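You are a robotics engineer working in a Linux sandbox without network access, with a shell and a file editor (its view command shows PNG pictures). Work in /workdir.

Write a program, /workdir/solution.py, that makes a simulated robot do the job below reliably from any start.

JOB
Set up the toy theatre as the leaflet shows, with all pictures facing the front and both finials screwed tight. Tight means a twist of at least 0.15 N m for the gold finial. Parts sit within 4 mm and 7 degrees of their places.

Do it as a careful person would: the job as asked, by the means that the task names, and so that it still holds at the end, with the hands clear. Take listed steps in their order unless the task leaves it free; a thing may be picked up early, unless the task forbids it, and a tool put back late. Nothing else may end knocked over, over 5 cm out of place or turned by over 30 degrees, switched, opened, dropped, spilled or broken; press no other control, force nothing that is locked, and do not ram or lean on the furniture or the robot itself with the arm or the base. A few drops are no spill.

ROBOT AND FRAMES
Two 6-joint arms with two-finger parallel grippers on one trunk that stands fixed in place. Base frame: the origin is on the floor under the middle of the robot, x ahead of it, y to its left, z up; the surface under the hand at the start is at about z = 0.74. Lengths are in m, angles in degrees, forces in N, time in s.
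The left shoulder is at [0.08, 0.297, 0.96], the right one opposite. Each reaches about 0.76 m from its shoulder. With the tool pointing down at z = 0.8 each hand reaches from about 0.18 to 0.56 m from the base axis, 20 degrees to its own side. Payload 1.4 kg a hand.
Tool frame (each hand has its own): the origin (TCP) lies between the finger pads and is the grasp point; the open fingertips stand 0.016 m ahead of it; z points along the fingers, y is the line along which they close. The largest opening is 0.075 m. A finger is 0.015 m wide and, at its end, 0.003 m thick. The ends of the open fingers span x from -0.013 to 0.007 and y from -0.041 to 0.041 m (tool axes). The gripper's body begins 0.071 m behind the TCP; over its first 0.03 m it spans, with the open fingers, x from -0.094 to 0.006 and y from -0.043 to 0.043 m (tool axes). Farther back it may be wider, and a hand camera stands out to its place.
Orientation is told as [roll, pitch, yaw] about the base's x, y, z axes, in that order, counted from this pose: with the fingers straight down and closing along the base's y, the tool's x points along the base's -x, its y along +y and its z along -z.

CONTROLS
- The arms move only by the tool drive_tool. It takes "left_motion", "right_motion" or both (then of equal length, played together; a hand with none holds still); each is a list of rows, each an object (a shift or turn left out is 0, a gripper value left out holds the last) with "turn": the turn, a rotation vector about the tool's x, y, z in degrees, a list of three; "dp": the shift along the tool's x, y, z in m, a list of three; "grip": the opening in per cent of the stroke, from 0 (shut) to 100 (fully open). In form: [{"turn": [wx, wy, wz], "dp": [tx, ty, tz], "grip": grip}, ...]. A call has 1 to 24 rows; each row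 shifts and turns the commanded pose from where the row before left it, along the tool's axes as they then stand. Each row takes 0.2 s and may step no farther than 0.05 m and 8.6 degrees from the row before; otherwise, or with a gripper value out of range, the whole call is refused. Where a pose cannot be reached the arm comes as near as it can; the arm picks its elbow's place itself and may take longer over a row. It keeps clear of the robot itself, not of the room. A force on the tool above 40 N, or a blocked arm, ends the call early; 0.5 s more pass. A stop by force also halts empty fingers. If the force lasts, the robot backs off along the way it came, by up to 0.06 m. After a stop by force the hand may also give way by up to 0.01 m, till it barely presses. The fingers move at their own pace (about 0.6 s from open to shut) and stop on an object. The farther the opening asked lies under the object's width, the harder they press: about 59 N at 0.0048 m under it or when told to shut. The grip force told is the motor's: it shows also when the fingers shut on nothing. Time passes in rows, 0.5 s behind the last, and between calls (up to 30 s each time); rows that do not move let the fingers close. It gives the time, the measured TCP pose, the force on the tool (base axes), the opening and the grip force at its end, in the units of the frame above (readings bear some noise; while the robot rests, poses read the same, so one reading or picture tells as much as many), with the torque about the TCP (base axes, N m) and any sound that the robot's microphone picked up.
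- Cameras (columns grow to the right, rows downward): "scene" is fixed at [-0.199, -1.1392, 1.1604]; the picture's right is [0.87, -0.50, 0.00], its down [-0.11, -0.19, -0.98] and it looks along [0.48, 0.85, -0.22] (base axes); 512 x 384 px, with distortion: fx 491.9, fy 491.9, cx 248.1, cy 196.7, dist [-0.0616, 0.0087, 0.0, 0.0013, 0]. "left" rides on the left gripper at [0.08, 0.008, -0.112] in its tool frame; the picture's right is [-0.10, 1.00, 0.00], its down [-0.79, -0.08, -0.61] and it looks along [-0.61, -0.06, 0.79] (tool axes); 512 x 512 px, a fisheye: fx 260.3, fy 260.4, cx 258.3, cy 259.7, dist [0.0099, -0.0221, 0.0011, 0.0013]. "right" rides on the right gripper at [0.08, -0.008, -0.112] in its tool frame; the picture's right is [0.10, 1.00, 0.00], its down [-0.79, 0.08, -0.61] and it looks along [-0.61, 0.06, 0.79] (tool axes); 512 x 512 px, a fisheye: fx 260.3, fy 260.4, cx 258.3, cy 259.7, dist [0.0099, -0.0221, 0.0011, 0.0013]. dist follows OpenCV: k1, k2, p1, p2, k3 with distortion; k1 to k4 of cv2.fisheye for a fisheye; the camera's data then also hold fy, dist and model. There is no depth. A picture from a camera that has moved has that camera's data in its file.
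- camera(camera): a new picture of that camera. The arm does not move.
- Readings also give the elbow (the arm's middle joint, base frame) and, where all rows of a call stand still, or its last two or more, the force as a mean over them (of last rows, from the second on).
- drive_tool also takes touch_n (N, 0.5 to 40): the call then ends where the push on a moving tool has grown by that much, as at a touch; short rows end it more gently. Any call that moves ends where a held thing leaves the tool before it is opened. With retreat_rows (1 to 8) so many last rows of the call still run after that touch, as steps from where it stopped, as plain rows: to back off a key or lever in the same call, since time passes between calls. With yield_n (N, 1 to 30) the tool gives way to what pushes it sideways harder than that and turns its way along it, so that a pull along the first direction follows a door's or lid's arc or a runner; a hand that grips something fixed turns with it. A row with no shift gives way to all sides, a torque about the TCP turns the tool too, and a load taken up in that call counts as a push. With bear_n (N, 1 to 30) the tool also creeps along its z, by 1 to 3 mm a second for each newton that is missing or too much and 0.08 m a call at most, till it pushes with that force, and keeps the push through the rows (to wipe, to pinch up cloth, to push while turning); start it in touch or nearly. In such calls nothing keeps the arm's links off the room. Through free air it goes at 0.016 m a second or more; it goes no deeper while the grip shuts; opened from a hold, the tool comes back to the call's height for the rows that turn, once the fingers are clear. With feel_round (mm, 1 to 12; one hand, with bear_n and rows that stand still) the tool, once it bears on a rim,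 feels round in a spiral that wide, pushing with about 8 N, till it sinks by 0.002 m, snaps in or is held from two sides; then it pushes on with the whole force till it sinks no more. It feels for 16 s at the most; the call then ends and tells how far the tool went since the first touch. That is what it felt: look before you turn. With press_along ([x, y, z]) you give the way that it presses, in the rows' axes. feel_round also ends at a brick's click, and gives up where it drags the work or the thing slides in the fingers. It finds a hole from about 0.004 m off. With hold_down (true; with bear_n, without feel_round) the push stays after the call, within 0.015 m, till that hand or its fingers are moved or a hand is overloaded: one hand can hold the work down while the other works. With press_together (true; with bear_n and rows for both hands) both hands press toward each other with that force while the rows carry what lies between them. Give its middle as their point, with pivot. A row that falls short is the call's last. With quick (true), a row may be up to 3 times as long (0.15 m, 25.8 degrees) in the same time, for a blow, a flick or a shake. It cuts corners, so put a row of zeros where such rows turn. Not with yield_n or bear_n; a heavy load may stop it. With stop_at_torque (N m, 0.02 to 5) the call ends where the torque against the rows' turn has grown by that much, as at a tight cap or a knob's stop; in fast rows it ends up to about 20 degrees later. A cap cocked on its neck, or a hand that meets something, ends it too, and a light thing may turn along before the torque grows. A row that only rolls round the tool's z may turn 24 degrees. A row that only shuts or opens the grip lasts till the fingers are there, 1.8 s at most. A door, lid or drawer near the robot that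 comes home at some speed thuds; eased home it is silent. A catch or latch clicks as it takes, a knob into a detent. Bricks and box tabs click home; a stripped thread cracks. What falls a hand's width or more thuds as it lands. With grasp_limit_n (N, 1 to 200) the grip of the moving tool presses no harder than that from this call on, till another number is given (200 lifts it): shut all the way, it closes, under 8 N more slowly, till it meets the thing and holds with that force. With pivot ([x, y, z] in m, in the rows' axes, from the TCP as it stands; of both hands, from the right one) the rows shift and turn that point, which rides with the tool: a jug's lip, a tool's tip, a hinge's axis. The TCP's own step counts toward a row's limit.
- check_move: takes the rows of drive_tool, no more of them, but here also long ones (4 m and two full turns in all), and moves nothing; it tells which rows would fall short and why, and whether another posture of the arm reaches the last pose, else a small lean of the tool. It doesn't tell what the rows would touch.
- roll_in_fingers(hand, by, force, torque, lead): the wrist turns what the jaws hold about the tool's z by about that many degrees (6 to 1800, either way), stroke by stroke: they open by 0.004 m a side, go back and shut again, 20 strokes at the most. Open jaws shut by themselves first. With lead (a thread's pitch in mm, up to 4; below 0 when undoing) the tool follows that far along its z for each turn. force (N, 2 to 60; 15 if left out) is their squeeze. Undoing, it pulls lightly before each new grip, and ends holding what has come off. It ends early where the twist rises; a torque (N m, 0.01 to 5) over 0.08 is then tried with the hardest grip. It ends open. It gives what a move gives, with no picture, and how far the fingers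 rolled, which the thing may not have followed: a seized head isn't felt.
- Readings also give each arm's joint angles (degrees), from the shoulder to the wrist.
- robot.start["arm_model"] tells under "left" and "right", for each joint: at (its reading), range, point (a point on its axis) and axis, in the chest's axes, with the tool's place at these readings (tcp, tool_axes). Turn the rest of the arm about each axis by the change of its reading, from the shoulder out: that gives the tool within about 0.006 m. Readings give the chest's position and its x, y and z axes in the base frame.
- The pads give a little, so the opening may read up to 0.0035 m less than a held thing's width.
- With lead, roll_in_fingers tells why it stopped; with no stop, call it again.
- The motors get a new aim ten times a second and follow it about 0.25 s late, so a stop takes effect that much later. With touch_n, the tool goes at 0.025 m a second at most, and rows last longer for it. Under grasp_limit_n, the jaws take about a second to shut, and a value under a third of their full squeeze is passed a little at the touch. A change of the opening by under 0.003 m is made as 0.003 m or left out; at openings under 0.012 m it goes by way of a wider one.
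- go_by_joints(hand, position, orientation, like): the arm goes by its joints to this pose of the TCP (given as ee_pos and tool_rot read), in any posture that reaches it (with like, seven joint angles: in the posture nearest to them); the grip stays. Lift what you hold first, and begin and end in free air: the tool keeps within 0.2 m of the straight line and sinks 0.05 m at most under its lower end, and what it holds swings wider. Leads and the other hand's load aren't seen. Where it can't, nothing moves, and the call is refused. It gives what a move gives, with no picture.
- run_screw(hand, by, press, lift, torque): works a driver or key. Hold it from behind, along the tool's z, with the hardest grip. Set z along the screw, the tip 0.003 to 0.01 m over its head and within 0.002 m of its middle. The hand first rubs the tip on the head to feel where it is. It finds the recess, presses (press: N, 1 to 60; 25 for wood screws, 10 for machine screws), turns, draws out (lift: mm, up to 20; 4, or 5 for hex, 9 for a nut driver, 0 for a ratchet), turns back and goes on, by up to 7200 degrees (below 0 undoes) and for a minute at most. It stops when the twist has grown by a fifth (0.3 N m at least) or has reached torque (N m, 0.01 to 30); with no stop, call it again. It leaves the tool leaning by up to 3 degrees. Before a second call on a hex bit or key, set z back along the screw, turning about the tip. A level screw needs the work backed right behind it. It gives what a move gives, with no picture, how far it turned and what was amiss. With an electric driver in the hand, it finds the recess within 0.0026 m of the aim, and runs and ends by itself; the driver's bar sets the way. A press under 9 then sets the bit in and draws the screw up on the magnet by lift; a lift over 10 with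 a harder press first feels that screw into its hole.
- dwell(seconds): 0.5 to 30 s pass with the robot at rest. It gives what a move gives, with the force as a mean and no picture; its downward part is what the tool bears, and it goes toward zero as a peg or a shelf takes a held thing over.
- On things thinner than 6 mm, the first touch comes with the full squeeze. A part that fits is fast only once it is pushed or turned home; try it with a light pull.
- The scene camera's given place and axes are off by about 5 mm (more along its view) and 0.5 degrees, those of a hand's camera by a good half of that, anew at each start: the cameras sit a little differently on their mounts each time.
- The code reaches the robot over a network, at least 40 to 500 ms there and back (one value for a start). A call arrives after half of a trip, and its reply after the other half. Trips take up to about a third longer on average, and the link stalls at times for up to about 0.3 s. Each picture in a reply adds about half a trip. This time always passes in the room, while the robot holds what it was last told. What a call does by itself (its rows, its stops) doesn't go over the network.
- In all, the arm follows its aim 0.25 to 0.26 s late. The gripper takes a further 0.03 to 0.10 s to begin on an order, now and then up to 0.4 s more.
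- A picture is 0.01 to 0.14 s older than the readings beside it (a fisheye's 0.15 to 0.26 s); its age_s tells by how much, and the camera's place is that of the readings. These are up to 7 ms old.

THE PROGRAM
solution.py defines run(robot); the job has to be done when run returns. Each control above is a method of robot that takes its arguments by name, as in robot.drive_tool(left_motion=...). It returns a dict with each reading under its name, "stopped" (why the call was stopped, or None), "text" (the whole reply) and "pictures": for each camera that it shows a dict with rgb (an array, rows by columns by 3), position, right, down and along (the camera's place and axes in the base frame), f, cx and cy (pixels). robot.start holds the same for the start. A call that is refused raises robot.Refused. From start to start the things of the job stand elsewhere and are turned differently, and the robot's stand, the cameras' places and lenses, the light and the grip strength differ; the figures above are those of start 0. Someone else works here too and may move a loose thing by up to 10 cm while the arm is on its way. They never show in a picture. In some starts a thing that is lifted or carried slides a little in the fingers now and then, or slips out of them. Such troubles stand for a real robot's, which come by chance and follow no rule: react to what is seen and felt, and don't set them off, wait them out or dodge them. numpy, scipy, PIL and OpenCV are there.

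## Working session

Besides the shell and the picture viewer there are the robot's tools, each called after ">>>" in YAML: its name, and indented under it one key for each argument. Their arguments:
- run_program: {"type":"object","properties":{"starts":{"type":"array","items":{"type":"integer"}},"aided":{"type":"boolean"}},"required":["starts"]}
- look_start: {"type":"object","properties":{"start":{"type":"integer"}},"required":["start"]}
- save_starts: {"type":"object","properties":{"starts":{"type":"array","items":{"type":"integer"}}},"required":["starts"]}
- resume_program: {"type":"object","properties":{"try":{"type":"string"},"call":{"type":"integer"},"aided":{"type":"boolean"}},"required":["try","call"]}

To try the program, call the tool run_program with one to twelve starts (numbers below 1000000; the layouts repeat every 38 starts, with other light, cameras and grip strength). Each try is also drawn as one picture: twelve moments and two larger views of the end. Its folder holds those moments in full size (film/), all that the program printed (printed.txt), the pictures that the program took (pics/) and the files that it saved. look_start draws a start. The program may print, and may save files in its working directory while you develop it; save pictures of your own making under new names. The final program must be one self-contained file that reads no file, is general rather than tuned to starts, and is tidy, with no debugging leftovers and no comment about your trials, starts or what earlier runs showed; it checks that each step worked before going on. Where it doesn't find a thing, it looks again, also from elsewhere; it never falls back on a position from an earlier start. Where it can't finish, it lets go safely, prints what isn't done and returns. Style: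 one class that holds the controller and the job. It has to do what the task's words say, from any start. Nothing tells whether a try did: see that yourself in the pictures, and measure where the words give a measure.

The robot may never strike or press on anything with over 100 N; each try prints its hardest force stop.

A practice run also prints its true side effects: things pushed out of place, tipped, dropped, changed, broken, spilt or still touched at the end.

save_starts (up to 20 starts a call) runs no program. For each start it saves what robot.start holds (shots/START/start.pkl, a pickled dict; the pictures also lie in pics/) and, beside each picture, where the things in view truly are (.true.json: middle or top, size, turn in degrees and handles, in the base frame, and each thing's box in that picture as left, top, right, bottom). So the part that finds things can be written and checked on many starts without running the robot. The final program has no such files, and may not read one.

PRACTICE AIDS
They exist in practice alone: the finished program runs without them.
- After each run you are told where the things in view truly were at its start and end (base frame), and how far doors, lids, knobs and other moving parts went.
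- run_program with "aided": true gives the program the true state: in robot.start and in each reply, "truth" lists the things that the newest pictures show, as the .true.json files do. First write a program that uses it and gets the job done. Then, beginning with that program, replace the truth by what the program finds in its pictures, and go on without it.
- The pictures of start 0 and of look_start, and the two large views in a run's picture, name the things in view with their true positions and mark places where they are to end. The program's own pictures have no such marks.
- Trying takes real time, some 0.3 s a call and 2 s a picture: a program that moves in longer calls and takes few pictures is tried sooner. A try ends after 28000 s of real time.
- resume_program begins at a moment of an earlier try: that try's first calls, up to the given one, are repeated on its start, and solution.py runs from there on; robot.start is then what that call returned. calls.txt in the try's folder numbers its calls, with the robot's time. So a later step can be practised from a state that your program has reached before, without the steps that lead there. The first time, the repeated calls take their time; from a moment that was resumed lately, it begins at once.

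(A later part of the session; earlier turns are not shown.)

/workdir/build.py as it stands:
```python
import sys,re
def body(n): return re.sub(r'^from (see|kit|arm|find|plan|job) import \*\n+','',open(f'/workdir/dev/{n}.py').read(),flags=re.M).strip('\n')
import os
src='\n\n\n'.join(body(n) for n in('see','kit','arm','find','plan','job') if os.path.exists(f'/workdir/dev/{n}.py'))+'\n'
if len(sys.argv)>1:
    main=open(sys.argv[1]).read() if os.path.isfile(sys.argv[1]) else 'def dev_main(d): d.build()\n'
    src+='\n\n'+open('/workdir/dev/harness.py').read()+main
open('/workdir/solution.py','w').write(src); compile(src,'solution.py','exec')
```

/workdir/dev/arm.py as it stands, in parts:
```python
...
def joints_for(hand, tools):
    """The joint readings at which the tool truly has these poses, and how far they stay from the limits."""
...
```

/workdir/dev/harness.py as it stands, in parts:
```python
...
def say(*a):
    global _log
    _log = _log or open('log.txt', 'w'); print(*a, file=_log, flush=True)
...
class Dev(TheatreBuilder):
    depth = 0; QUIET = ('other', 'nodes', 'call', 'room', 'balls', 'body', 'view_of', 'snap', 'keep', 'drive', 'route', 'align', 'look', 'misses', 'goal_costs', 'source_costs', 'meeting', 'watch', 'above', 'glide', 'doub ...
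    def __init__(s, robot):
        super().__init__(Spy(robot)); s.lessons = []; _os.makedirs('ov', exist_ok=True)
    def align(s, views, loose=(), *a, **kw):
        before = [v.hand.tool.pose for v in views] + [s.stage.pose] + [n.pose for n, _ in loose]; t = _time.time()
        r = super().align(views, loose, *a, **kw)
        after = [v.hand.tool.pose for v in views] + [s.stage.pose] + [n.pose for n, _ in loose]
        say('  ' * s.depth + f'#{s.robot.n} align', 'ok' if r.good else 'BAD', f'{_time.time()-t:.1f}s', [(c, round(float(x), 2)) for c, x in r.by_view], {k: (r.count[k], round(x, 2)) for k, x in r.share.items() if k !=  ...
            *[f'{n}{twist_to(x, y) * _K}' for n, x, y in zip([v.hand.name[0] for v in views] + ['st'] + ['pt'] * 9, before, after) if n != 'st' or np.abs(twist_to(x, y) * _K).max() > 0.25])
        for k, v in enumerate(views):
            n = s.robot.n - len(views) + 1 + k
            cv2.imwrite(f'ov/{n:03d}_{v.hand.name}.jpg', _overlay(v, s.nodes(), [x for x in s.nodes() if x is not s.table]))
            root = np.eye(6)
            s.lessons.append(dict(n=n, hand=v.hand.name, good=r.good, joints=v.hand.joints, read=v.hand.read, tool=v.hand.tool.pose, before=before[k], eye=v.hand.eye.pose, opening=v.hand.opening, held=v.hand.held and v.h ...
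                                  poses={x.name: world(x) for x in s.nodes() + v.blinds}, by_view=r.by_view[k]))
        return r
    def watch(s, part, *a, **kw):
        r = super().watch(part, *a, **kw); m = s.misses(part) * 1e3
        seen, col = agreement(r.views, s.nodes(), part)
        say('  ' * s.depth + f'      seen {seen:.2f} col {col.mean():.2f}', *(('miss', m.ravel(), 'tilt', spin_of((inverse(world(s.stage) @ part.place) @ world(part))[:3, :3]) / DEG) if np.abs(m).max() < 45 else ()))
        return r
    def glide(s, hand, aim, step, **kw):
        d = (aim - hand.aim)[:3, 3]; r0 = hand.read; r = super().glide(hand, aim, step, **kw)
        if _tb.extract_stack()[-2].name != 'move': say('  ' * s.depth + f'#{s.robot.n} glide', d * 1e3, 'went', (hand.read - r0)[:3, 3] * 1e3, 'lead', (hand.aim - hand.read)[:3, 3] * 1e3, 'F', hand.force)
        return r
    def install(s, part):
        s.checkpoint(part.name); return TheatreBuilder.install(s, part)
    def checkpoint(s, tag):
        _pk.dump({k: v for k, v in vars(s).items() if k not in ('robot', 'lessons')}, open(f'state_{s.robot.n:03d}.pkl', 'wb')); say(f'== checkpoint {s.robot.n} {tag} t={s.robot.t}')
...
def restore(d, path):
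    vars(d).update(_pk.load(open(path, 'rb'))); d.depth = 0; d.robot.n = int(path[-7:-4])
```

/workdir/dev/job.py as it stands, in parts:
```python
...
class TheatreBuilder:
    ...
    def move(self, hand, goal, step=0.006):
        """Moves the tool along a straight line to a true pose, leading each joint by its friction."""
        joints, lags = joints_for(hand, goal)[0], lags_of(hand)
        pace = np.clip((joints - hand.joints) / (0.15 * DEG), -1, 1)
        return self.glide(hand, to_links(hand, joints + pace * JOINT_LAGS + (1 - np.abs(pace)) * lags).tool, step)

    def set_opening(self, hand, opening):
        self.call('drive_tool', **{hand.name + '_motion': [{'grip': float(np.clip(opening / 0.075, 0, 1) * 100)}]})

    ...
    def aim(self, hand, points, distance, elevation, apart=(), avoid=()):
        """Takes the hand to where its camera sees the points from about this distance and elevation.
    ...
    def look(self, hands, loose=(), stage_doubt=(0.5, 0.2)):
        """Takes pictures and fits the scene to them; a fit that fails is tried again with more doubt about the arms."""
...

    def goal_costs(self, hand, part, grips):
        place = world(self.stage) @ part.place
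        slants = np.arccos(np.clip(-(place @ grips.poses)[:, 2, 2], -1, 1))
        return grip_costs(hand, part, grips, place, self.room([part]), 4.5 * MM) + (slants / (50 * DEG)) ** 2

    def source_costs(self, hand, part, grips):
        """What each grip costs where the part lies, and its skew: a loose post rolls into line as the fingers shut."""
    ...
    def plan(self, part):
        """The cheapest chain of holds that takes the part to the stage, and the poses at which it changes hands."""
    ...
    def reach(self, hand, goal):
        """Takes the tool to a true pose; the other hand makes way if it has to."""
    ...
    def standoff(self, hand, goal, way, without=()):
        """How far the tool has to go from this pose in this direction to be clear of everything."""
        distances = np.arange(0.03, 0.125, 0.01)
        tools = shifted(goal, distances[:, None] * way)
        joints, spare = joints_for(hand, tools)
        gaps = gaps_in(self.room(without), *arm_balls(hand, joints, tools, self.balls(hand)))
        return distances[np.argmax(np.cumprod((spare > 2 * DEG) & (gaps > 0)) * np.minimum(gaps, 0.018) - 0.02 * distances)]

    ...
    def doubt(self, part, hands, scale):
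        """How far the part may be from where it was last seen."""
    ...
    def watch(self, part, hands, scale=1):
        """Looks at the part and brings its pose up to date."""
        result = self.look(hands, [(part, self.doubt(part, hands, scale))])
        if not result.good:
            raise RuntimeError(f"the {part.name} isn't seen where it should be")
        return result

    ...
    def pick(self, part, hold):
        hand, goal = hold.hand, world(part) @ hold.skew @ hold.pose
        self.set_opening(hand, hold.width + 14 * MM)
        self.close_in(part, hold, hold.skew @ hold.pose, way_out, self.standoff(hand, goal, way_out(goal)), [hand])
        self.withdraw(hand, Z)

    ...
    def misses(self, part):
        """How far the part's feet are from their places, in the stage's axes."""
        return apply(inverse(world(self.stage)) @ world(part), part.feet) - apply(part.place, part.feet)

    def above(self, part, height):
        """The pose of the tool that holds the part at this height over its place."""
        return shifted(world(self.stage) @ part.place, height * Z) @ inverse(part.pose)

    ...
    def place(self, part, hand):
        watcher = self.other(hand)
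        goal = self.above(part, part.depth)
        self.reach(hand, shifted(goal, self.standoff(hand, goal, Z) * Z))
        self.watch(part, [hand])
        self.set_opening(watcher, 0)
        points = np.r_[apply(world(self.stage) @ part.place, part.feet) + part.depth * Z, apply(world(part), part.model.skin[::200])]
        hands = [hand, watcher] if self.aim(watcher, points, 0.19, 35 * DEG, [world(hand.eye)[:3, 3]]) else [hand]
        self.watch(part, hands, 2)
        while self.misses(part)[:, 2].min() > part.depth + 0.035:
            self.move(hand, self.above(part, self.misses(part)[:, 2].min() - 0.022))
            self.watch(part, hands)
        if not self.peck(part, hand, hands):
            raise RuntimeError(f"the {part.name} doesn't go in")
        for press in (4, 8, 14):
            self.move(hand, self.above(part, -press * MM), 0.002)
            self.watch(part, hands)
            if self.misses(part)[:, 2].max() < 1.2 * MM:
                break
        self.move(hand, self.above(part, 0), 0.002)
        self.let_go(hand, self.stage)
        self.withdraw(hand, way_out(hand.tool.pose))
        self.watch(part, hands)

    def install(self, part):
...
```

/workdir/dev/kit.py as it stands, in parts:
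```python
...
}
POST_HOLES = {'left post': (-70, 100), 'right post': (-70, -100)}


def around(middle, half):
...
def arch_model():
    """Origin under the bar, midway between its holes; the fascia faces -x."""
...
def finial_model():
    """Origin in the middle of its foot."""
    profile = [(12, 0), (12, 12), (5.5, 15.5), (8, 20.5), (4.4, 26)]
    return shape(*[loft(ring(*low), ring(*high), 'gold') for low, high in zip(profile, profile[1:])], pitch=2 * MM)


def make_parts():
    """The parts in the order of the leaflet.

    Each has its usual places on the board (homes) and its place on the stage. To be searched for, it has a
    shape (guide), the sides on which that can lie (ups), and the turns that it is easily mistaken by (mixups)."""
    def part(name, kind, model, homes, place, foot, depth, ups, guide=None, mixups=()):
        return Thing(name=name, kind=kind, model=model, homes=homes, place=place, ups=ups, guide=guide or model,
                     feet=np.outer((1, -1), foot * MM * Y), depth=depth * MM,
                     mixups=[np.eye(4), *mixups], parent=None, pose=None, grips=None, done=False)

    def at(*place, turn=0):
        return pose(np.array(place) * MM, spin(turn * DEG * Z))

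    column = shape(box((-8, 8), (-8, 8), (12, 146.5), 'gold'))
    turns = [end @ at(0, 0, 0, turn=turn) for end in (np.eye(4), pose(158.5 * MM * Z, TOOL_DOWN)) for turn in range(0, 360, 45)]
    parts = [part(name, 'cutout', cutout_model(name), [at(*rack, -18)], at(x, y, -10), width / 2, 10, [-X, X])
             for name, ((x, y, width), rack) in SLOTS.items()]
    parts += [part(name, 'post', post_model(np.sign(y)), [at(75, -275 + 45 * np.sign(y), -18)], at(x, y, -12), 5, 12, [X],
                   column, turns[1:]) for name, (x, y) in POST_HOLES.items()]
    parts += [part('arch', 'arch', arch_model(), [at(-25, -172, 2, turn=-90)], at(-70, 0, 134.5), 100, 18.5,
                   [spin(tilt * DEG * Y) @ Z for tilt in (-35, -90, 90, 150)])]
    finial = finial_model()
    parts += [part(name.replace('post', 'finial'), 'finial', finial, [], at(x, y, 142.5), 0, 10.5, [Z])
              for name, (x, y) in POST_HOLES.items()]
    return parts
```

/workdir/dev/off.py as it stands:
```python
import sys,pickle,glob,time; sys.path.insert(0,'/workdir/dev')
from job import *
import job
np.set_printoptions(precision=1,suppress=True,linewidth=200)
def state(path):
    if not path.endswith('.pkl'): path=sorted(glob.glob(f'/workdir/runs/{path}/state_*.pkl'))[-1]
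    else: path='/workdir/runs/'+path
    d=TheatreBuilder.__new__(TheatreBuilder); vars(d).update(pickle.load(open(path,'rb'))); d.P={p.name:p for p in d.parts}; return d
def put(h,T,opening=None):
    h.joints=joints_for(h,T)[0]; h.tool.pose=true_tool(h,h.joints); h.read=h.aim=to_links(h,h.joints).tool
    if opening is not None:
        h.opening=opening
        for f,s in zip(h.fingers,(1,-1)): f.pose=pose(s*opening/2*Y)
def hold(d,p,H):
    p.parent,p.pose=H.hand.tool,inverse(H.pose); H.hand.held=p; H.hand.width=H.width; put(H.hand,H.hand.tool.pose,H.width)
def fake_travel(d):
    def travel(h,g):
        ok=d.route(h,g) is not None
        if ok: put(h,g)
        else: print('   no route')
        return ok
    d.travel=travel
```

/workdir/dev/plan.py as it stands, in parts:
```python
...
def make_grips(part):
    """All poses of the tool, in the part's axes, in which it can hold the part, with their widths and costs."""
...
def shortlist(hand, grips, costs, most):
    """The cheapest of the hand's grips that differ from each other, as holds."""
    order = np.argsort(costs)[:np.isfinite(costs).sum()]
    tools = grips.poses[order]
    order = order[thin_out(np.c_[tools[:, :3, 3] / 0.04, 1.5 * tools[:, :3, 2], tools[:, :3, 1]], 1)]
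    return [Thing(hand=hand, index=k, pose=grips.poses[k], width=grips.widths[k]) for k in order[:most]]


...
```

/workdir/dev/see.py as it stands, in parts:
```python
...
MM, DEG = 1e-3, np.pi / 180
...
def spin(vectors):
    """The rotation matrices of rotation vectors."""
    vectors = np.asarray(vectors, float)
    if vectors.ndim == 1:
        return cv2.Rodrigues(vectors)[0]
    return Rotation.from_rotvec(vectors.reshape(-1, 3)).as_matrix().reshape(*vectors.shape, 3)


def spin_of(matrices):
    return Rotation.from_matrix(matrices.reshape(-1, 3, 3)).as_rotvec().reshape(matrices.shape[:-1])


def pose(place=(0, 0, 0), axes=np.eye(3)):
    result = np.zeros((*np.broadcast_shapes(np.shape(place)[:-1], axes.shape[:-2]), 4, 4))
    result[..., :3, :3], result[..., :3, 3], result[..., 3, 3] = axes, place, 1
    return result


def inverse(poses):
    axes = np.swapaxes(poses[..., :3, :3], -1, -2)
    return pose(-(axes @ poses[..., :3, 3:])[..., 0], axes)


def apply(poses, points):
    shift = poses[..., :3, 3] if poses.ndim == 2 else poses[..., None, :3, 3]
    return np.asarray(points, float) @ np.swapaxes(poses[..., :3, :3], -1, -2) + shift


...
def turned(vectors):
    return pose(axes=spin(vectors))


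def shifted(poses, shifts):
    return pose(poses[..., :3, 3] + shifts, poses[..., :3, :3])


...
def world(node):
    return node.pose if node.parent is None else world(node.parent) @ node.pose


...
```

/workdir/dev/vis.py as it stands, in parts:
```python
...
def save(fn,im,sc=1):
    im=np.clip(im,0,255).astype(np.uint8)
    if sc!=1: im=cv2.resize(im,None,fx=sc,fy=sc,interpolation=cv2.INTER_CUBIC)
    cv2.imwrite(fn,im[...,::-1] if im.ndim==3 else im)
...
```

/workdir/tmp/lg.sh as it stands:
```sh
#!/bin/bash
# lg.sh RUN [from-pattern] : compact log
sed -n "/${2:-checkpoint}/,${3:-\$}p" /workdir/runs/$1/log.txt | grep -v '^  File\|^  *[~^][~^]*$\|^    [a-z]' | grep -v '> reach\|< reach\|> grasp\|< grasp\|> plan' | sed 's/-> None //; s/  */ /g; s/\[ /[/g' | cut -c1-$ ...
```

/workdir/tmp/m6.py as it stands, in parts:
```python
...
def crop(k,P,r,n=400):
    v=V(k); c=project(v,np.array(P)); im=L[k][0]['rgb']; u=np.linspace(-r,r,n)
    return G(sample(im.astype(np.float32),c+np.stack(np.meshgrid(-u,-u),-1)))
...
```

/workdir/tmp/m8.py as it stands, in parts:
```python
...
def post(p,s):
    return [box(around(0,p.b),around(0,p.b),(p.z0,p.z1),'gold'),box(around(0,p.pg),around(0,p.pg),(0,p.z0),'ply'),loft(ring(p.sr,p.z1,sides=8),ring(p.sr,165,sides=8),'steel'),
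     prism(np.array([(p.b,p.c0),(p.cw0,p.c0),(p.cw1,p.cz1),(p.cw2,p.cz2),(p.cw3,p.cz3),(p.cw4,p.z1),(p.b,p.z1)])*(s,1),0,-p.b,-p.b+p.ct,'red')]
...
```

```bash
cd /workdir; python - <<'EOF'
import re
p='dev/job.py'; s=open(p).read()
s=s.replace('''    def goal_costs(self, hand, part, grips):
        place = world(self.stage) @ part.place
''','''    def target(self, part):
        """The part's place on the stage; for a part that goes on posts, as these stand."""
        stage = world(self.stage)
        posts = [post for post in part.posts if post.parent is self.stage]
        strays = np.array([apply(post.pose, POST_TOP) - apply(post.place, POST_TOP) for post in posts] or [0 * Z])
        return stage @ shifted(part.place, strays.mean(0) * (1, 1, 0)) @ turned((strays[-1, 0] - strays[0, 0]) / 0.2 * Z)

    def goal_costs(self, hand, part, grips):
        place = self.target(part)
''')
s=s.replace('''        return apply(inverse(world(self.stage)) @ world(part), part.feet) - apply(part.place, part.feet)
''','''        return (apply(world(part), part.feet) - apply(self.target(part), part.feet)) @ world(self.stage)[:3, :3]
''')
s=s.replace("return shifted(world(self.stage) @ part.place, height * Z) @ inverse(part.pose)","return shifted(self.target(part), height * Z) @ inverse(part.pose)")
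s=s.replace("apply(world(self.stage) @ part.place, part.feet) + part.depth * Z","apply(self.target(part), part.feet) + part.depth * Z")
s=s.replace('''        result = self.look(hands, [(part, self.doubt(part, hands, scale))])
''','''        posts = [(post, self.doubt(post, hands, 0.5)) for post in part.posts if post.parent is self.stage]
        result = self.look(hands, [(part, self.doubt(part, hands, scale)), *posts])
''')
open(p,'w').write(s)
p='dev/kit.py'; s=open(p).read()
s=s.replace("POST_HOLES = {'left post': (-70, 100), 'right post': (-70, -100)}\n","POST_HOLES = {'left post': (-70, 100), 'right post': (-70, -100)}\nPOST_TOP = 146.5 * MM * Z\n")
s=s.replace("def part(name, kind, model, homes, place, foot, depth, ups, guide=None, mixups=()):","def part(name, kind, model, homes, place, foot, depth, ups, guide=None, mixups=(), posts=()):")
s=s.replace("feet=np.outer((1, -1), foot * MM * Y), depth=depth * MM,","feet=np.outer((1, -1), foot * MM * Y), depth=depth * MM, posts=posts,")
s=s.replace('''    parts += [part(name, 'post', post_model''','''    posts = [part(name, 'post', post_model''')
s=s.replace('''                   column, turns[1:]) for name''','''                  column, turns[1:]) for name''')
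s=s.replace('''    parts += [part('arch', 'arch', arch_model(), [at(-25, -172, 2, turn=-90)], at(-70, 0, 134.5), 100, 18.5,
                   [spin(tilt * DEG * Y) @ Z for tilt in (-35, -90, 90, 150)])]
    finial = finial_model()
    parts += [part(name.replace('post', 'finial'), 'finial', finial, [], at(x, y, 142.5), 0, 10.5, [Z])
              for name, (x, y) in POST_HOLES.items()]
    return parts''','''    arch = part('arch', 'arch', arch_model(), [at(-25, -172, 2, turn=-90)], at(-70, 0, 134.5), 100, 18.5,
                [spin(tilt * DEG * Y) @ Z for tilt in (-35, -90, 90, 150)], posts=posts)
    finial = finial_model()
    return parts + posts + [arch] + [part(post.name.replace('post', 'finial'), 'finial', finial, [], post.place @ at(0, 0, 154.5),
                                          0, 10.5, [Z], posts=[post]) for post in posts]''')
open(p,'w').write(s)
p='dev/harness.py'; s=open(p).read()
s=s.replace("'close_in', 'let_go')","'close_in', 'let_go', 'target')")
s=s.replace("spin_of((inverse(world(s.stage) @ part.place) @ world(part))","spin_of((inverse(s.target(part)) @ world(part))")
s=s.replace('''d.depth = 0; d.robot.n = int(path[-7:-4])''','''d.depth = 0; d.robot.n = int(path.split('_')[-1][:-4]); renew(d)
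def renew(d):
    fresh = make_parts(); old = {id(f): p for f, p in zip(fresh, d.parts)}
    for f, p in zip(fresh, d.parts):
        for k, v in vars(f).items():
            if k not in ('parent', 'pose', 'done') or not hasattr(p, k): setattr(p, k, [old[id(x)] for x in v] if k == 'posts' else v)
    d.P = {p.name: p for p in d.parts}''')
open(p,'w').write(s)
p='dev/off.py'; s=open(p).read()
s=s.replace("d.P={p.name:p for p in d.parts}; return d","renew(d); return d")
s+='''def renew(d):
    fresh = make_parts(); old = {id(f): p for f, p in zip(fresh, d.parts)}
    for f, p in zip(fresh, d.parts):
        for k, v in vars(f).items():
            if k not in ('parent', 'pose', 'done') or not hasattr(p, k): setattr(p, k, [old[id(x)] for x in v] if k == 'posts' else v)
    d.P = {p.name: p for p in d.parts}
'''
open(p,'w').write(s)
EOF
cat > tmp/a4.py <<'EOF'
import sys; sys.path.insert(0,'/workdir/dev')
from off import *
d=state('019_start8/state_307.pkl')
for p in d.parts: print(p.name, p.parent and p.parent.name, None if p.parent is None else (world(p)[:3,3]*1e3, spin_of(world(p)[:3,:3])/DEG))
a=d.P['arch']; t=time.time(); c,H=d.plan(a); print(c,time.time()-t)
for h in H: print(h.hand.name,h.width,h.pose[:3,3]*1e3,h.pose[:3,2].round(2),h.pose[:3,1].round(2))
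EOF
python tmp/a4.py; ls runs/019_start8 | head -30; tail -3 runs/019_start8/calls.txt
```

```text
flower bank stage (array([414.5, -86.8, 754.2]), array([-0.4,  0.8, -1.8]))
creature stage (array([438.6, -88.7, 753.9]), array([-0.2,  0.7, -1.7]))
pine tree stage (array([ 460.5, -158.7,  754.1]), array([ 0.4,  0.2, -2. ]))
oak tree stage (array([464.2, -30.9, 754.5]), array([-0.6,  0.2, -1.8]))
tower stage (array([ 485.5, -129.1,  754.5]), array([-0.1,  0.2, -1.8]))
mountain stage (array([510.9, -88.9, 754.4]), array([-0.2,  0.2, -1.7]))
night sky stage (array([535.3, -88.9, 753.9]), array([-0. ,  0. , -1.7]))
left post stage (array([398.6,  14.5, 751.6]), array([-0.1, -0.1, -1.8]))
right post stage (array([ 392.3, -184.7,  751.9]), array([ 0.1, -0.2, -1.6]))
arch board (array([ 435.3, -258.7,  766. ]), array([  0.5,   0.7, -91.8]))
left finial board (array([ 337.5, -318.4,  748.2]), array([ 2.9,  4.1, 46.1]))
right finial board (array([ 324. , -412.9,  748.3]), array([  5. ,   2.4, 174.2]))
0.5117235612316462 0.5638706684112549
right 0.024 [ -2.  -23.1  15.6] [ 0.   0.3 -1. ] [-1. -0. -0.]
calls.txt
film
film.png
log.txt
ov
pics
printed.txt
record.pkl
solution.py
state_009.pkl
state_038.pkl
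state_070.pkl
state_102.pkl
state_132.pkl
state_162.pkl
state_195.pkl
state_228.pkl
state_262.pkl
state_307.pkl
305 444.5 s drive_tool
306 444.6 s camera
307 444.8 s camera
```

```bash
cd /workdir; cat > tmp/m10.py <<'EOF'
RESUME='019_start8/state_307.pkl'
def dev_main(d):
    d.install(d.P['arch'])
EOF
python build.py tmp/m10.py && echo ok
```

```text
ok
```

>>> resume_program:
  try: "019_start8"
  call: 307

```text
start 8: the program ran to its end; ended at 504 s after 45 calls; force stops 0; side effects: none; picture: runs/020_start8/film.png
truly, at the start (base frame, m): flower bank cutout middle [0.333, 0.17, 0.765], turned -90.0 degrees; creature cutout middle [0.387, 0.169, 0.796], turned -90.0 degrees; oak tree cutout middle [0.443, 0.22, 0.804], turned -90.0 degrees; pine tree cutout middle [0.443, 0.12, 0.8], turned -90.0 degrees; tower cutout middle [0.44, -0.365, 0.81], turned -90.0 degrees; mountain cutout middle [0.501, 0.17, 0.791], turned -90.0 degrees; night sky cutout middle [0.559, 0.17, 0.815], turned -90.0 degrees; left curtain post middle [0.545, -0.323, 0.829], turned -90.0 degrees; right curtain post middle [0.391, -0.354, 0.754], turned -2.0 degrees; theatre arch middle [0.445, -0.25, 0.774], turned -180.0 degrees; gold finial middle [0.35, -0.315, 0.759], turned -90.0 degrees; gold finial middle [0.339, -0.41, 0.759], turned 102.0 degrees; theatre parts board middle [0.445, -0.08, 0.752], turned -90.0 degrees; theatre stage middle [0.47, -0.08, 0.755], turned -90.0 degrees
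truly, at the end (base frame, m): flower bank cutout middle [0.42, -0.08, 0.772], turned -90.0 degrees; creature cutout middle [0.444, -0.083, 0.804], turned -90.0 degrees; oak tree cutout middle [0.468, -0.022, 0.811], turned -90.0 degrees; pine tree cutout middle [0.468, -0.152, 0.807], turned -90.0 degrees; tower cutout middle [0.492, -0.122, 0.817], turned -90.0 degrees; mountain cutout middle [0.516, -0.08, 0.799], turned -90.0 degrees; night sky cutout middle [0.54, -0.08, 0.823], turned -90.0 degrees; left curtain post middle [0.4, 0.007, 0.834], turned -92.0 degrees; right curtain post middle [0.4, -0.167, 0.834], turned -89.0 degrees; theatre arch middle [0.399, -0.08, 0.908], turned -90.0 degrees; gold finial middle [0.35, -0.315, 0.759], turned -90.0 degrees; gold finial middle [0.339, -0.41, 0.759], turned 102.0 degrees; theatre stage middle [0.47, -0.08, 0.755], turned -90.0 degrees; theatre parts board middle [0.445, -0.08, 0.752], turned -90.0 degrees; theatre leaflet middle [0.77, -0.197, 0.873], turned -100.0 degrees
real 107s
```

```bash
cd /workdir; bash tmp/lg.sh 020_start8 | head -90; ls runs/020_start8 runs/020_start8/ov
```

```text
== checkpoint 307 arch t=0
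#307 < plan -> [0.5117,[thing]] 0.5s 
#307 > pick arch thing
 #308 < set_opening right 0.038 1.5s F[-4.2 1.3 1.6] w38.1
 #308 > park left
 #309 < travel left [270. 360. 970.] -> True 2.9s F[-1.3 0.1 -0.4] w25.1 err[1.9 -0.7 0.5 -0.4 -0.4 0.1]
 #309 < park -> True 2.9s 
 #310 < travel right [403.1 -256.7 841. ] -> True 1.8s F[3.1 -0.6 0.4] w38.1 err[-0.7 0.2 -0.9 0.2 0.4 0.2]
 #311 align ok 0.3s [(1372, 0.86)] {'stage': (305, 0.86), 'arch': (214, 0.89), 'left post': (39, 0.72), 'right post': (276, 0.88)} r[-0.1 0.1 -0.1 0.1 0.1 0.2] pt[-0.6 -0.7 0.4 0. -1. -0.1] pt[0. 0. 0. -0.1 -0.2 0. ] pt[0.1 0.1 0.
 seen 0.96 col 0.65
 #312 < move right [405.6 -254.9 821.6] 1.3s F[0.3 0.1 0.9] w38.1 err[-0.1 0.4 -0.8 -0.1 0.1 0.1]
 #313 align ok 0.2s [(1206, 0.87)] {'stage': (283, 0.89), 'arch': (218, 0.9), 'left post': (1, 1.0), 'right post': (283, 0.89)} r[-0.1 0.2 -0.3 0. -0.1 0.1] pt[-0.1 -0.2 0.5 -0.2 -0.4 -0. ] pt[0. -0. 0. -0. 0. 0.] pt[0. 0. 0.1 -0.
 seen 0.95 col 0.58
 #314 < move right [409.3 -254.8 797.4] 1.5s F[-0.6 -0.2 0.8] w38.1 err[-0.8 -0.4 -1.7 -0. -0. -0.1]
 #315 align ok 0.2s [(1059, 0.87)] {'stage': (237, 0.91), 'arch': (196, 0.93), 'left post': (0, 0.0), 'right post': (258, 0.91)} r[0.2 0.8 -0.3 -0.1 -0. -0.1] st[0.1 0.3 0. 0. 0. -0. ] pt[-0.4 -0.1 -0.4 0.3 0.6 -0. ] pt[0. 0. 0. 0
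 seen 0.95 col 0.51
 #316 < move right [411.3 -254.9 782.1] 1.1s F[0.4 1.1 0.4] w38.1 err[-0.7 -0.6 -1.4 0. 0.2 -0.1]
 #317 align ok 0.2s [(954, 0.85)] {'stage': (220, 0.89), 'arch': (180, 0.9), 'left post': (0, 0.0), 'right post': (216, 0.89)} r[0. 1.2 0.3 0. -0. -0.2] pt[-0.1 -0. -0.1 0.4 0.1 0. ] pt[-0. -0. -0. -0. -0. -0.] pt[0. 0. -0.1 -0.1 
 seen 0.94 col 0.50
 #318 < set_opening right 0 2.1s F[0.7 0.7 0.4] w23.2
 #319 < move right [410.8 -254.5 850. ] 5.3s F[0.4 -0.3 -1.3] w23.2 err[-2. -0.4 -0.8 -0.1 0.3 0.1]
#319 < pick 21.3s 
#319 > place arch right
 #320 < travel right [393.4 -106.6 970.6] -> True 6.0s F[-1.8 0.3 -0.9] w23.2 err[0.1 -3.1 1. -0.1 -0.4 -0.2]
 #321 align ok 0.2s [(812, 0.66)] {'stage': (190, 0.35), 'arch': (158, 0.84), 'left post': (0, 0.0), 'right post': (25, 0.88)} r[0.4 -0.6 -0.4 0.2 0.2 -0. ] pt[0. -0. -0. -0.1 0.2 -0.2] pt[0. 0. 0. 0. 0. 0.] pt[-0. -0. -0. 0.5 -0.
 seen 0.92 col 0.54
 #322 < set_opening left 0 1.9s F[0.8 0. 0.9] w0.0
 #322 > aim left array 0.19 0.6109 [[0.4 -0.2 1.1]]
 #323 < travel left [378.9 54.8 1030. ] -> True 3.8s F[-2. 0.9 -0.5] w0.0 err[0.3 3.4 -1.3 0.5 0.1 0.1]
 #323 < aim -> True 4.6s 
 #325 align ok 0.4s [(804, 0.66), (1842, 0.91)] {'stage': (459, 0.67), 'arch': (319, 0.77), 'left post': (174, 0.91), 'right post': (221, 0.9)} r[-0.1 -0.1 0. -0. 0. 0. ] l[-0.7 -0.6 -0.4 0.1 -0.2 0.1] st[0.1 -0.5 0. 0. 0. -0. ] p
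 seen 0.92 col 0.48
 #326 < move right [392.4 -108. 948.5] 2.6s F[-1. -2.1 -1.4] w23.2 err[-1.2 0.2 -1. -0.3 0.4 -0.1]
 #328 align ok 0.4s [(784, 0.64), (1760, 0.93)] {'stage': (472, 0.68), 'arch': (318, 0.77), 'left post': (154, 0.92), 'right post': (196, 0.87)} r[0.1 -0.1 -0.2 0. 0.1 0. ] l[-0. -0.1 0.1 -0. 0. -0. ] pt[0.1 0.1 0. 0.2 -0.2 -0.1] 
 seen 0.93 col 0.49 miss [-0.5 -0.2 34.9 -1.3 -0.1 35.6] tilt [-0.2 0.1 -0.2]
 #328 > peck arch right [right,left]
 #329 < move right [392.3 -107.9 937.8] 0.004 2.6s F[0.6 0.7 0.4] w23.2 err[-0.2 -0.1 -2.3 0.1 0.2 0. ]
 #331 align ok 0.3s [(799, 0.64), (1699, 0.93)] {'stage': (477, 0.68), 'arch': (304, 0.79), 'left post': (130, 0.95), 'right post': (187, 0.88)} r[-1. 0.7 -0.2 -0.1 -0.1 -0.2] l[-0. -0.1 -0. -0. 0. 0. ] st[0.1 -0.3 0. 0. 0. 0. ] p
 seen 0.91 col 0.49 miss [-1. 0.9 23.8 -0.8 0.9 23.6] tilt [0. 0.3 0.1]
 #332 < move right [392.2 -108. 927.3] 0.002 5.6s F[1.1 1.1 3.9] w23.2 err[1.1 -3.7 4.1 -1. -0.4 -0.1]
 #334 align ok 0.3s [(759, 0.65), (1682, 0.94)] {'stage': (469, 0.67), 'arch': (297, 0.84), 'left post': (120, 0.93), 'right post': (176, 0.85)} r[-0.3 0.1 0.2 0.1 0.1 -0. ] l[-0.2 -0. -0.1 -0. -0. -0. ] pt[-0. -0.2 -0.3 -0.7 0.1 
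 seen 0.93 col 0.48 miss [1.2 -3. 15.1 0.4 -2.9 21.2] tilt [-1.7 -0.4 -0.2]
 #335 < move right [392.5 -108.8 937.8] 0.004 5.9s F[-1.4 0.1 -0.9] w23.2 err[-0.9 -1. -1. -0.2 0.1 -0. ]
 #336 < move right [392.2 -107.8 927.3] 0.002 5.0s F[-1. -1.1 -0.8] w23.2 err[-1.9 -0. -4.8 -0.2 0.8 -0.2]
 #338 align ok 0.4s [(782, 0.66), (1659, 0.94)] {'stage': (478, 0.68), 'arch': (294, 0.85), 'left post': (125, 0.9), 'right post': (165, 0.9)} r[0.8 -0.5 -0.5 0.1 0. 0.1] l[0. -0.1 0.1 -0. 0. 0. ] pt[0. 0.1 0. 0.1 -0.1 -0. ] pt[0.
 seen 0.92 col 0.49 miss [-0.4 -0.7 10.1 -0.8 -0.7 10.6] tilt [-0.1 0.6 -0.1]
 #338 < peck -> True 25.4s 
 #339 < move right [391.3 -108.2 908.3] 0.002 8.0s F[1.9 1.4 4.9] w23.2 err[0.8 -0.3 5.7 -0.2 -0.6 -0.2]
 #341 align ok 0.4s [(752, 0.68), (1658, 0.94)] {'stage': (472, 0.67), 'arch': (280, 0.83), 'left post': (132, 0.96), 'right post': (170, 0.89)} r[-0. -0.4 -0.1 0. 0. 0. ] l[0.1 0. 0. 0. 0. -0. ] st[0.3 0.1 0. 0. 0. -0. ] pt[-0. 0
 seen 0.92 col 0.49 miss [1. -0.2 1.5 -0.6 -0.2 2. ] tilt [-0.1 -0.7 -0.5]
 #342 < move right [392.7 -108.4 904.4] 0.002 5.9s F[-0.6 -0.1 5.9] w23.2 err[0.7 -1.2 9.2 -0.2 -0.7 -0.5]
 #344 align ok 0.3s [(751, 0.68), (1660, 0.94)] {'stage': (481, 0.68), 'arch': (276, 0.85), 'left post': (134, 0.96), 'right post': (170, 0.89)} r[-1. 0.3 -0.2 -0. -0.1 -0.1] l[0. -0. 0. 0. 0. -0.] pt[-0. -0. -0.1 -0.1 -0. 0. ] pt
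 seen 0.92 col 0.50 miss [1.1 -0.2 1.3 -0.6 -0.2 1.8] tilt [-0.2 -0.7 -0.5]
 #345 < move right [393.1 -108.6 898.4] 0.002 5.7s F[0. -0.1 8.9] w23.2 err[0.4 -0.4 15.4 -0.1 -0.8 -0.5]
 #347 align ok 0.3s [(742, 0.69), (1642, 0.94)] {'stage': (481, 0.69), 'arch': (276, 0.86), 'left post': (125, 0.95), 'right post': (169, 0.86)} r[-0.3 0.3 -0.1 -0. 0.1 -0.1] l[0. -0. 0. 0. 0. -0.] pt[0. -0. -0. -0. -0. -0.] pt[0.
 seen 0.90 col 0.50 miss [1.1 -0.2 1.3 -0.5 -0.2 1.8] tilt [-0.2 -0.8 -0.5]
 #348 < move right [393.3 -108.5 912.4] 0.002 7.3s F[-2. 0.7 -0.2] w23.2 err[1.1 -0.8 2.4 -0.2 -0.3 -0.2]
 #349 < set_opening right 0.033 1.8s F[-1.1 0. -1. ] w33.2
 #350 < move right [394.4 -117.1 962. ] 2.0s F[-0.1 -0.4 -0.4] w33.2 err[-0.5 -1. -0.9 -0. 0.4 -0.1]
 #352 align ok 0.4s [(920, 0.68), (1786, 0.92)] {'stage': (472, 0.69), 'arch': (355, 0.88), 'left post': (131, 0.93), 'right post': (172, 0.89)} r[-0.7 0.2 0.6 -0. 0.1 -0.1] l[-0. -0. 0. 0. 0. -0.] pt[-0.9 1.1 -0.5 -0. -0.1 -0.1] 
 seen 0.94 col 0.54 miss [1.1 0.4 1.5 0.5 0.4 2.1] tilt [-0.2 -0.4 -0.2]
#352 < place 84.9s 
== checkpoint 352 end t=503.3
runs/020_start8:
calls.txt
film
film.png
log.txt
ov
pics
printed.txt
record.pkl
solution.py
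state_307.pkl
state_352.pkl

runs/020_start8/ov:
311_right.jpg
313_right.jpg
315_right.jpg
317_right.jpg
321_right.jpg
324_right.jpg
325_left.jpg
327_right.jpg
328_left.jpg
330_right.jpg
331_left.jpg
333_right.jpg
334_left.jpg
337_right.jpg
338_left.jpg
340_right.jpg
341_left.jpg
343_right.jpg
344_left.jpg
346_right.jpg
347_left.jpg
351_right.jpg
352_left.jpg
```

View /workdir/runs/020_start8/film.png

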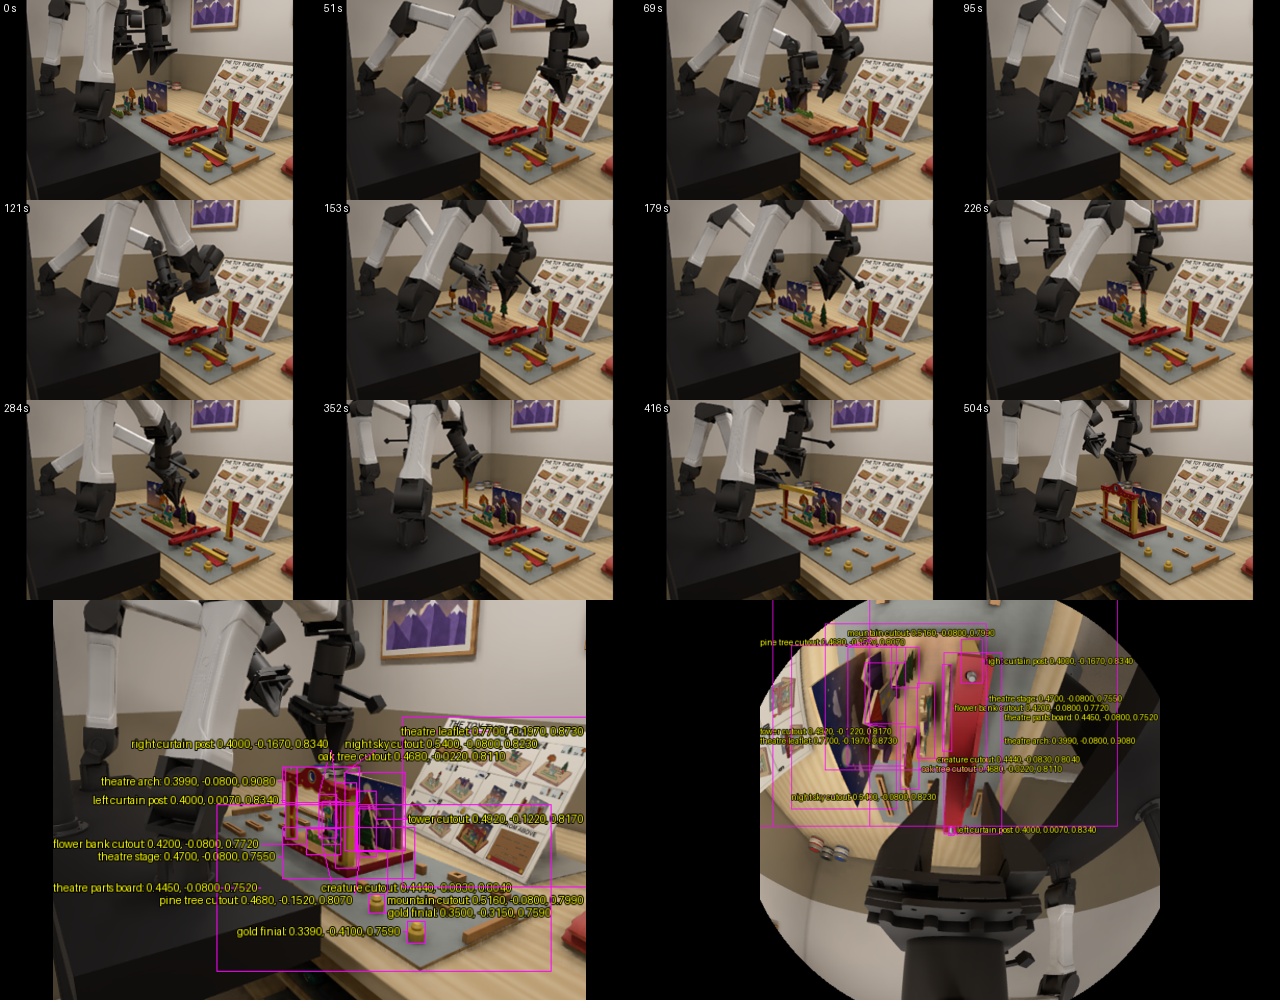

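```bash
cd /workdir; ls runs/020_start8/pics | tail -8; python - <<'EOF'
from PIL import Image
import glob
fs=sorted(glob.glob('runs/020_start8/pics/*.png'))
a=Image.open('runs/020_start8/ov/352_left.jpg'); b=Image.open('runs/020_start8/ov/351_right.jpg')
m=Image.new('RGB',(2048,1024)); m.paste(a,(0,0)); m.paste(b,(1024,0)); m.resize((1600,800)).save('tmp/a.png')
EOF
```

```text
387_right.json
387_right.png
388_left.json
388_left.png
392_right.json
392_right.png
393_left.json
393_left.png
```

View /workdir/tmp/a.png

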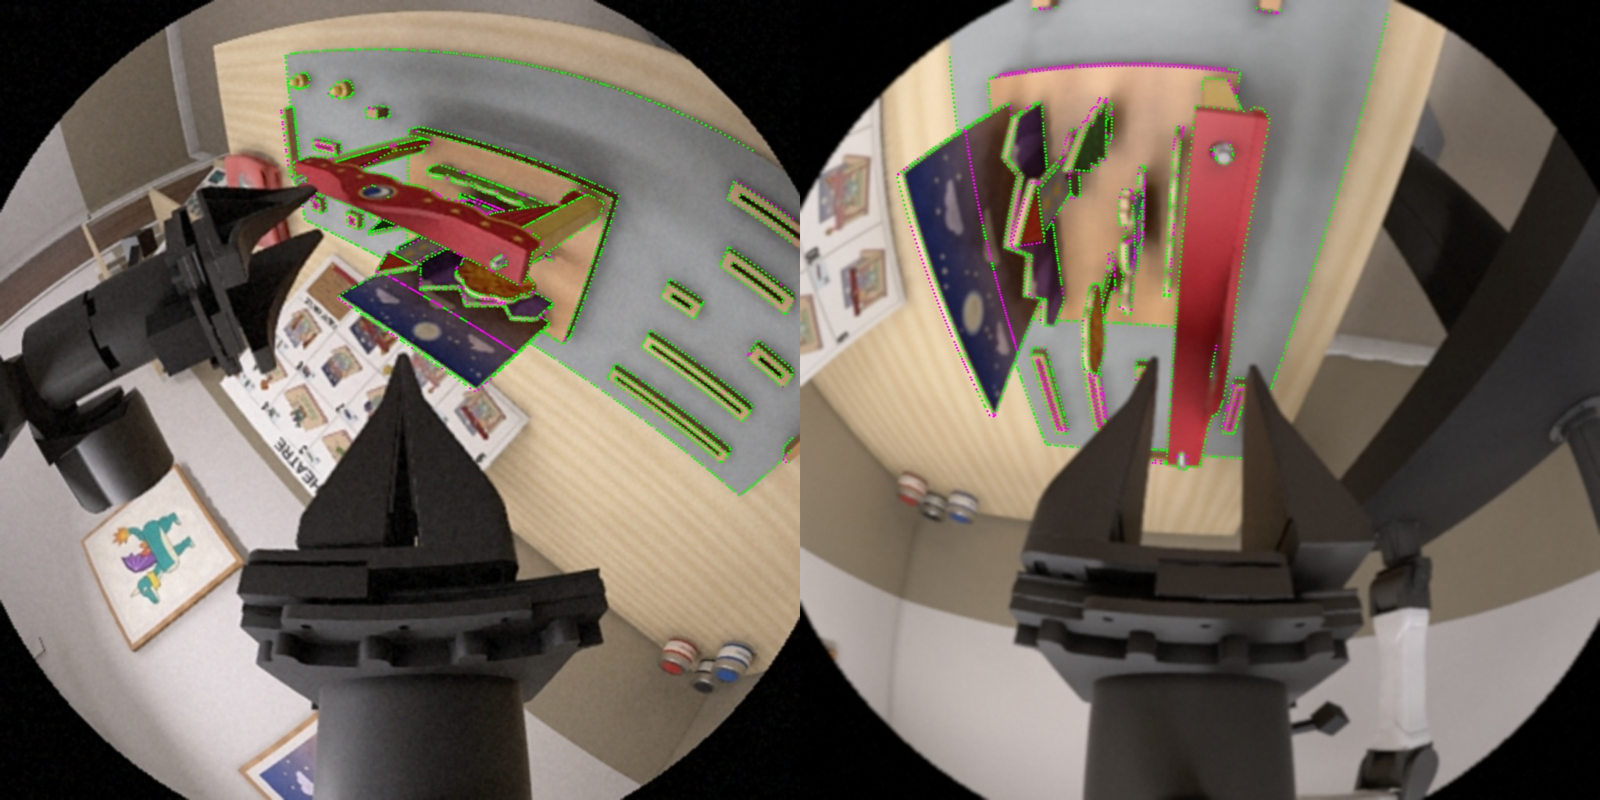

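```bash
cd /workdir; cat dev/dbg.py dev/mfit.py | head -80; python - <<'EOF'
from PIL import Image
a=Image.open('runs/020_start8/pics/392_right.png').crop((235,55,315,135)).resize((560,560),Image.BICUBIC)
b=Image.open('runs/020_start8/pics/393_left.png').crop((285,125,365,205)).resize((560,560),Image.BICUBIC)
c=Image.open('runs/020_start8/pics/388_left.png').crop((285,125,365,205)).resize((560,560),Image.BICUBIC)
m=Image.new('RGB',(1120,560)); m.paste(a,(0,0)); m.paste(b,(560,0)); m.save('tmp/a.png')
EOF
```

```text
import pickle, numpy as np, cv2
from see import *
from vis import save, grid
np.set_printoptions(precision=2,suppress=True,linewidth=170)
K=np.r_[[1e3]*3,[1/DEG]*3]
def cam_pose(p):
    U,_,V=np.linalg.svd(np.array([p['right'],p['down'],p['along']]).T); return pose(p['position'],U@V)
def overlay(view,nodes,wanted=None,sc=2,crop=None,raw=None):
    im=cv2.resize(np.clip(view.rgb if raw is None else raw,0,255).astype(np.uint8),None,fx=sc,fy=sc,interpolation=cv2.INTER_CUBIC)
    m=outlines(view,nodes,wanted or [n for n in nodes if len(n.model.points)])
    if len(m.owner):
        st,me=find_steps(m,3); f=((abs(st)<1.2)&(me>0.15)).any(1)
        for p,g in zip(m.pixels,f):
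            c=((p+0.5)*sc-0.5)*16; cv2.circle(im,(int(c[0]),int(c[1])),12,(0,255,0) if g else (255,0,255),-1,cv2.LINE_AA,4)
    if crop: im=im[int(crop[1]*sc):int(crop[3]*sc),int(crop[0]*sc):int(crop[2]*sc)]
    return im
def rect(view,o,ex,ey,nx,ny,raw=None):
    u,v=np.meshgrid(np.arange(nx),np.arange(ny))
    return sample(view.rgb if raw is None else raw.astype(np.float32),project(view,np.array(o)+u[...,None]*np.array(ex)+v[...,None]*np.array(ey)))
def tile(ims,cols):
    h=max(i.shape[0] for i in ims); w=max(i.shape[1] for i in ims); M=np.zeros((h*((len(ims)+cols-1)//cols),w*cols,3),np.uint8)
    for k,i in enumerate(ims): M[k//cols*h:k//cols*h+i.shape[0],k%cols*w:k%cols*w+i.shape[1]]=np.clip(i,0,255)
    return M
from dbg import *
import see
def shape_like(solids,ref=None,pitch=2.5*MM):
    faces,paints,edges=(np.concatenate(e) for e in zip(*solids))
    counts=ref.counts if ref is not None else np.maximum(1,np.round(np.linalg.norm(edges[:,1]-edges[:,0],axis=1)/pitch)).astype(int)
    share=np.concatenate([(np.arange(n)+0.5)/n for n in counts]+[[]])[:,None]; edges=np.repeat(edges,counts,0)
    return Thing(faces=faces,paints=paints,points=edges[:,0]*(1-share)+edges[:,1]*share,runs=unit(edges[:,1]-edges[:,0]),counts=counts,middle=faces.mean((0,1)),radius=length(faces-faces.mean((0,1))).max())
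def mfit(build,P,names,items,rounds=5,sig=2.0,reach=3,verbose=True):
    """build(P)-> {node name: solids}; items: list of (view, nodes, wanted, free) ; free frames may be shared"""
    frees=[]
    for it in items:
        for n,L in it[3]:
            if not any(n is m for m,_ in frees): frees.append((n,L))
    P0=dict(P)
    for rd in range(rounds):
        M={k:shape_like(v) for k,v in build(P).items()}
        dM=[{k:shape_like(v,M[k]).points-M[k].points for k,v in build({**P,n:P[n]+0.05}).items()} for n in names]
        trees={k:cKDTree(m.points) for k,m in M.items() if len(m.points)}
        off=np.cumsum([len(names)]+[L.shape[1] for _,L in frees]); N=off[-1]; A=[];St=[];Me=[]
        for view,nodes,wanted,free in items:
            for n in nodes:
                if n.name in M: n.model=M[n.name]
            m=outlines(view,nodes,wanted)
            if not len(m.owner): continue
            J=np.zeros((len(m.owner),N)); pts=m.points.copy(); idx={}
            for k,n in enumerate(nodes):
                if n.name in trees and (m.owner==k).any(): idx[k]=trees[n.name].query(pts[m.owner==k])[1]
            for j,d in enumerate(dM):
                m.points=pts.copy()
                for k,ii in idx.items(): m.points[m.owner==k]+=d[nodes[k].name][ii]
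                J[:,j]=offsets_of([m])/0.05*sig
            m.points=pts
            for n,L in free:
                f=[n is x for x,_ in frees].index(True); T=n.pose
                for j in range(L.shape[1]): n.pose=nudge(T,L[:,j]*0.01); J[:,off[f]+j]=offsets_of([m])/0.01
                n.pose=T
            s,me=find_steps(m,reach); A.append(J);St.append(s);Me.append(me)
        A,St,Me=map(np.concatenate,(A,St,Me)); x=np.zeros(N); x0=np.zeros(N); x0[:len(names)]=[(P[n]-P0[n])/sig for n in names]
        for w in np.geomspace(1.6,0.8,6):
            mi=St-(A@x)[:,None]; we=Me*np.exp(-0.5*(mi/w)**2); tot=we.sum(1); tr=tot/(tot+0.1)*np.minimum(1,tot+0.3)/(w*w)
            H=A.T@(tr[:,None]*A)+np.eye(N); r=(we*mi).sum(1)/(tot+1e-9); x+=np.linalg.solve(H,A.T@(tr*r)-x-x0)
        for j,n in enumerate(names): P[n]+=x[j]*sig
        for f,(n,L) in enumerate(frees): n.pose=nudge(n.pose,L@x[off[f]:off[f+1]])
    sd=np.sqrt(np.diag(np.linalg.inv(H)))[:len(names)]*sig
    if verbose: print('rms',np.sqrt((tr*r*r).sum()/tr.sum()).round(3),' '.join(f'{n}={P[n]:.2f}'+(f'(±{s:.1f})' if s>0.25 else '') for n,s in zip(names,sd)))
    M={k:shape_like(v) for k,v in build(P).items()}
    for it in items:
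        for n in it[1]:
            if n.name in M: n.model=M[n.name]
    return P
```

View /workdir/tmp/a.png

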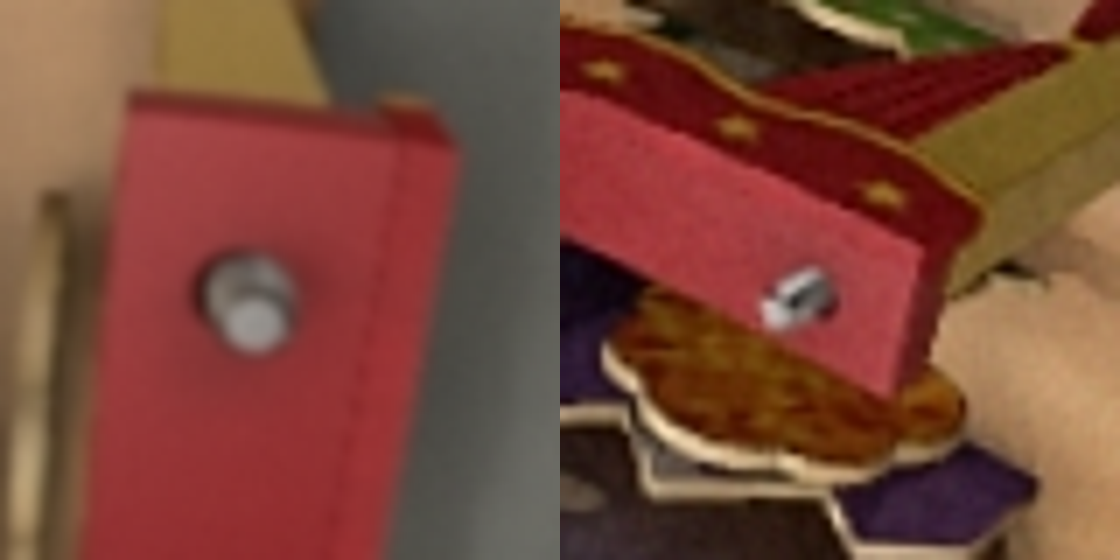

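```bash
cd /workdir; sed -i 's/at(-70, 0, 134.5), 100, 18.5,/at(-70, 0, 136), 100, 17,/; s/post.place @ at(0, 0, 154.5),/post.place @ at(0, 0, 156),/; s/0, 10.5, \[Z\], posts/0, 9, [Z], posts/' dev/kit.py
cat > tmp/m11.py <<'EOF'
RESUME='020_start8/state_352.pkl'
def dev_main(d):
    p=d.P['right finial']; h=d.right
    p.pose=pose(p.pose[:3,3]*(1,1,0)-18*MM*Z)
    g=p.grips=make_grips(p); c,sk=d.source_costs(h,p,g); c=c+100*(g.poses[:,2,2]>-0.999)
    H=shortlist(h,g,c,1)[0]; H.skew=np.eye(4); say('grip',H.pose*1e3,c.min())
    d.pick(p,H)
    best=None
    for yaw in range(0,360,10):
        T=d.target(p)@turned(yaw*DEG*Z)@inverse(p.pose); j,sp=joints_for(h,T)
        if sp>0 and (best is None or abs(j[5])<best[0]): best=(abs(j[5]),yaw,sp,j)
    say(best); p.pose=p.pose@turned(-best[1]*DEG*Z)
    part,hand=p,h; watcher=d.left
    goal=d.above(part,part.depth)
    d.reach(hand,shifted(goal,d.standoff(hand,goal,Z)*Z)); d.watch(part,[hand]); d.set_opening(watcher,0)
    points=np.r_[apply(d.target(part),part.feet)+part.depth*Z,apply(world(part),part.model.skin[::100])]
    hands=[hand,watcher] if d.aim(watcher,points,0.19,25*DEG,[world(hand.eye)[:3,3]]) else [hand]
    d.watch(part,hands,2)
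    d.move(hand,d.above(part,part.depth+7*MM),0.004); d.watch(part,hands); d.checkpoint('over')
    for z in (4,1,-2,-5,-9):
        d.move(hand,d.above(part,part.depth+z*MM),0.002); d.watch(part,hands); d.checkpoint(f'z{z}')
EOF
python build.py tmp/m11.py && echo ok
```

```text
ok
```

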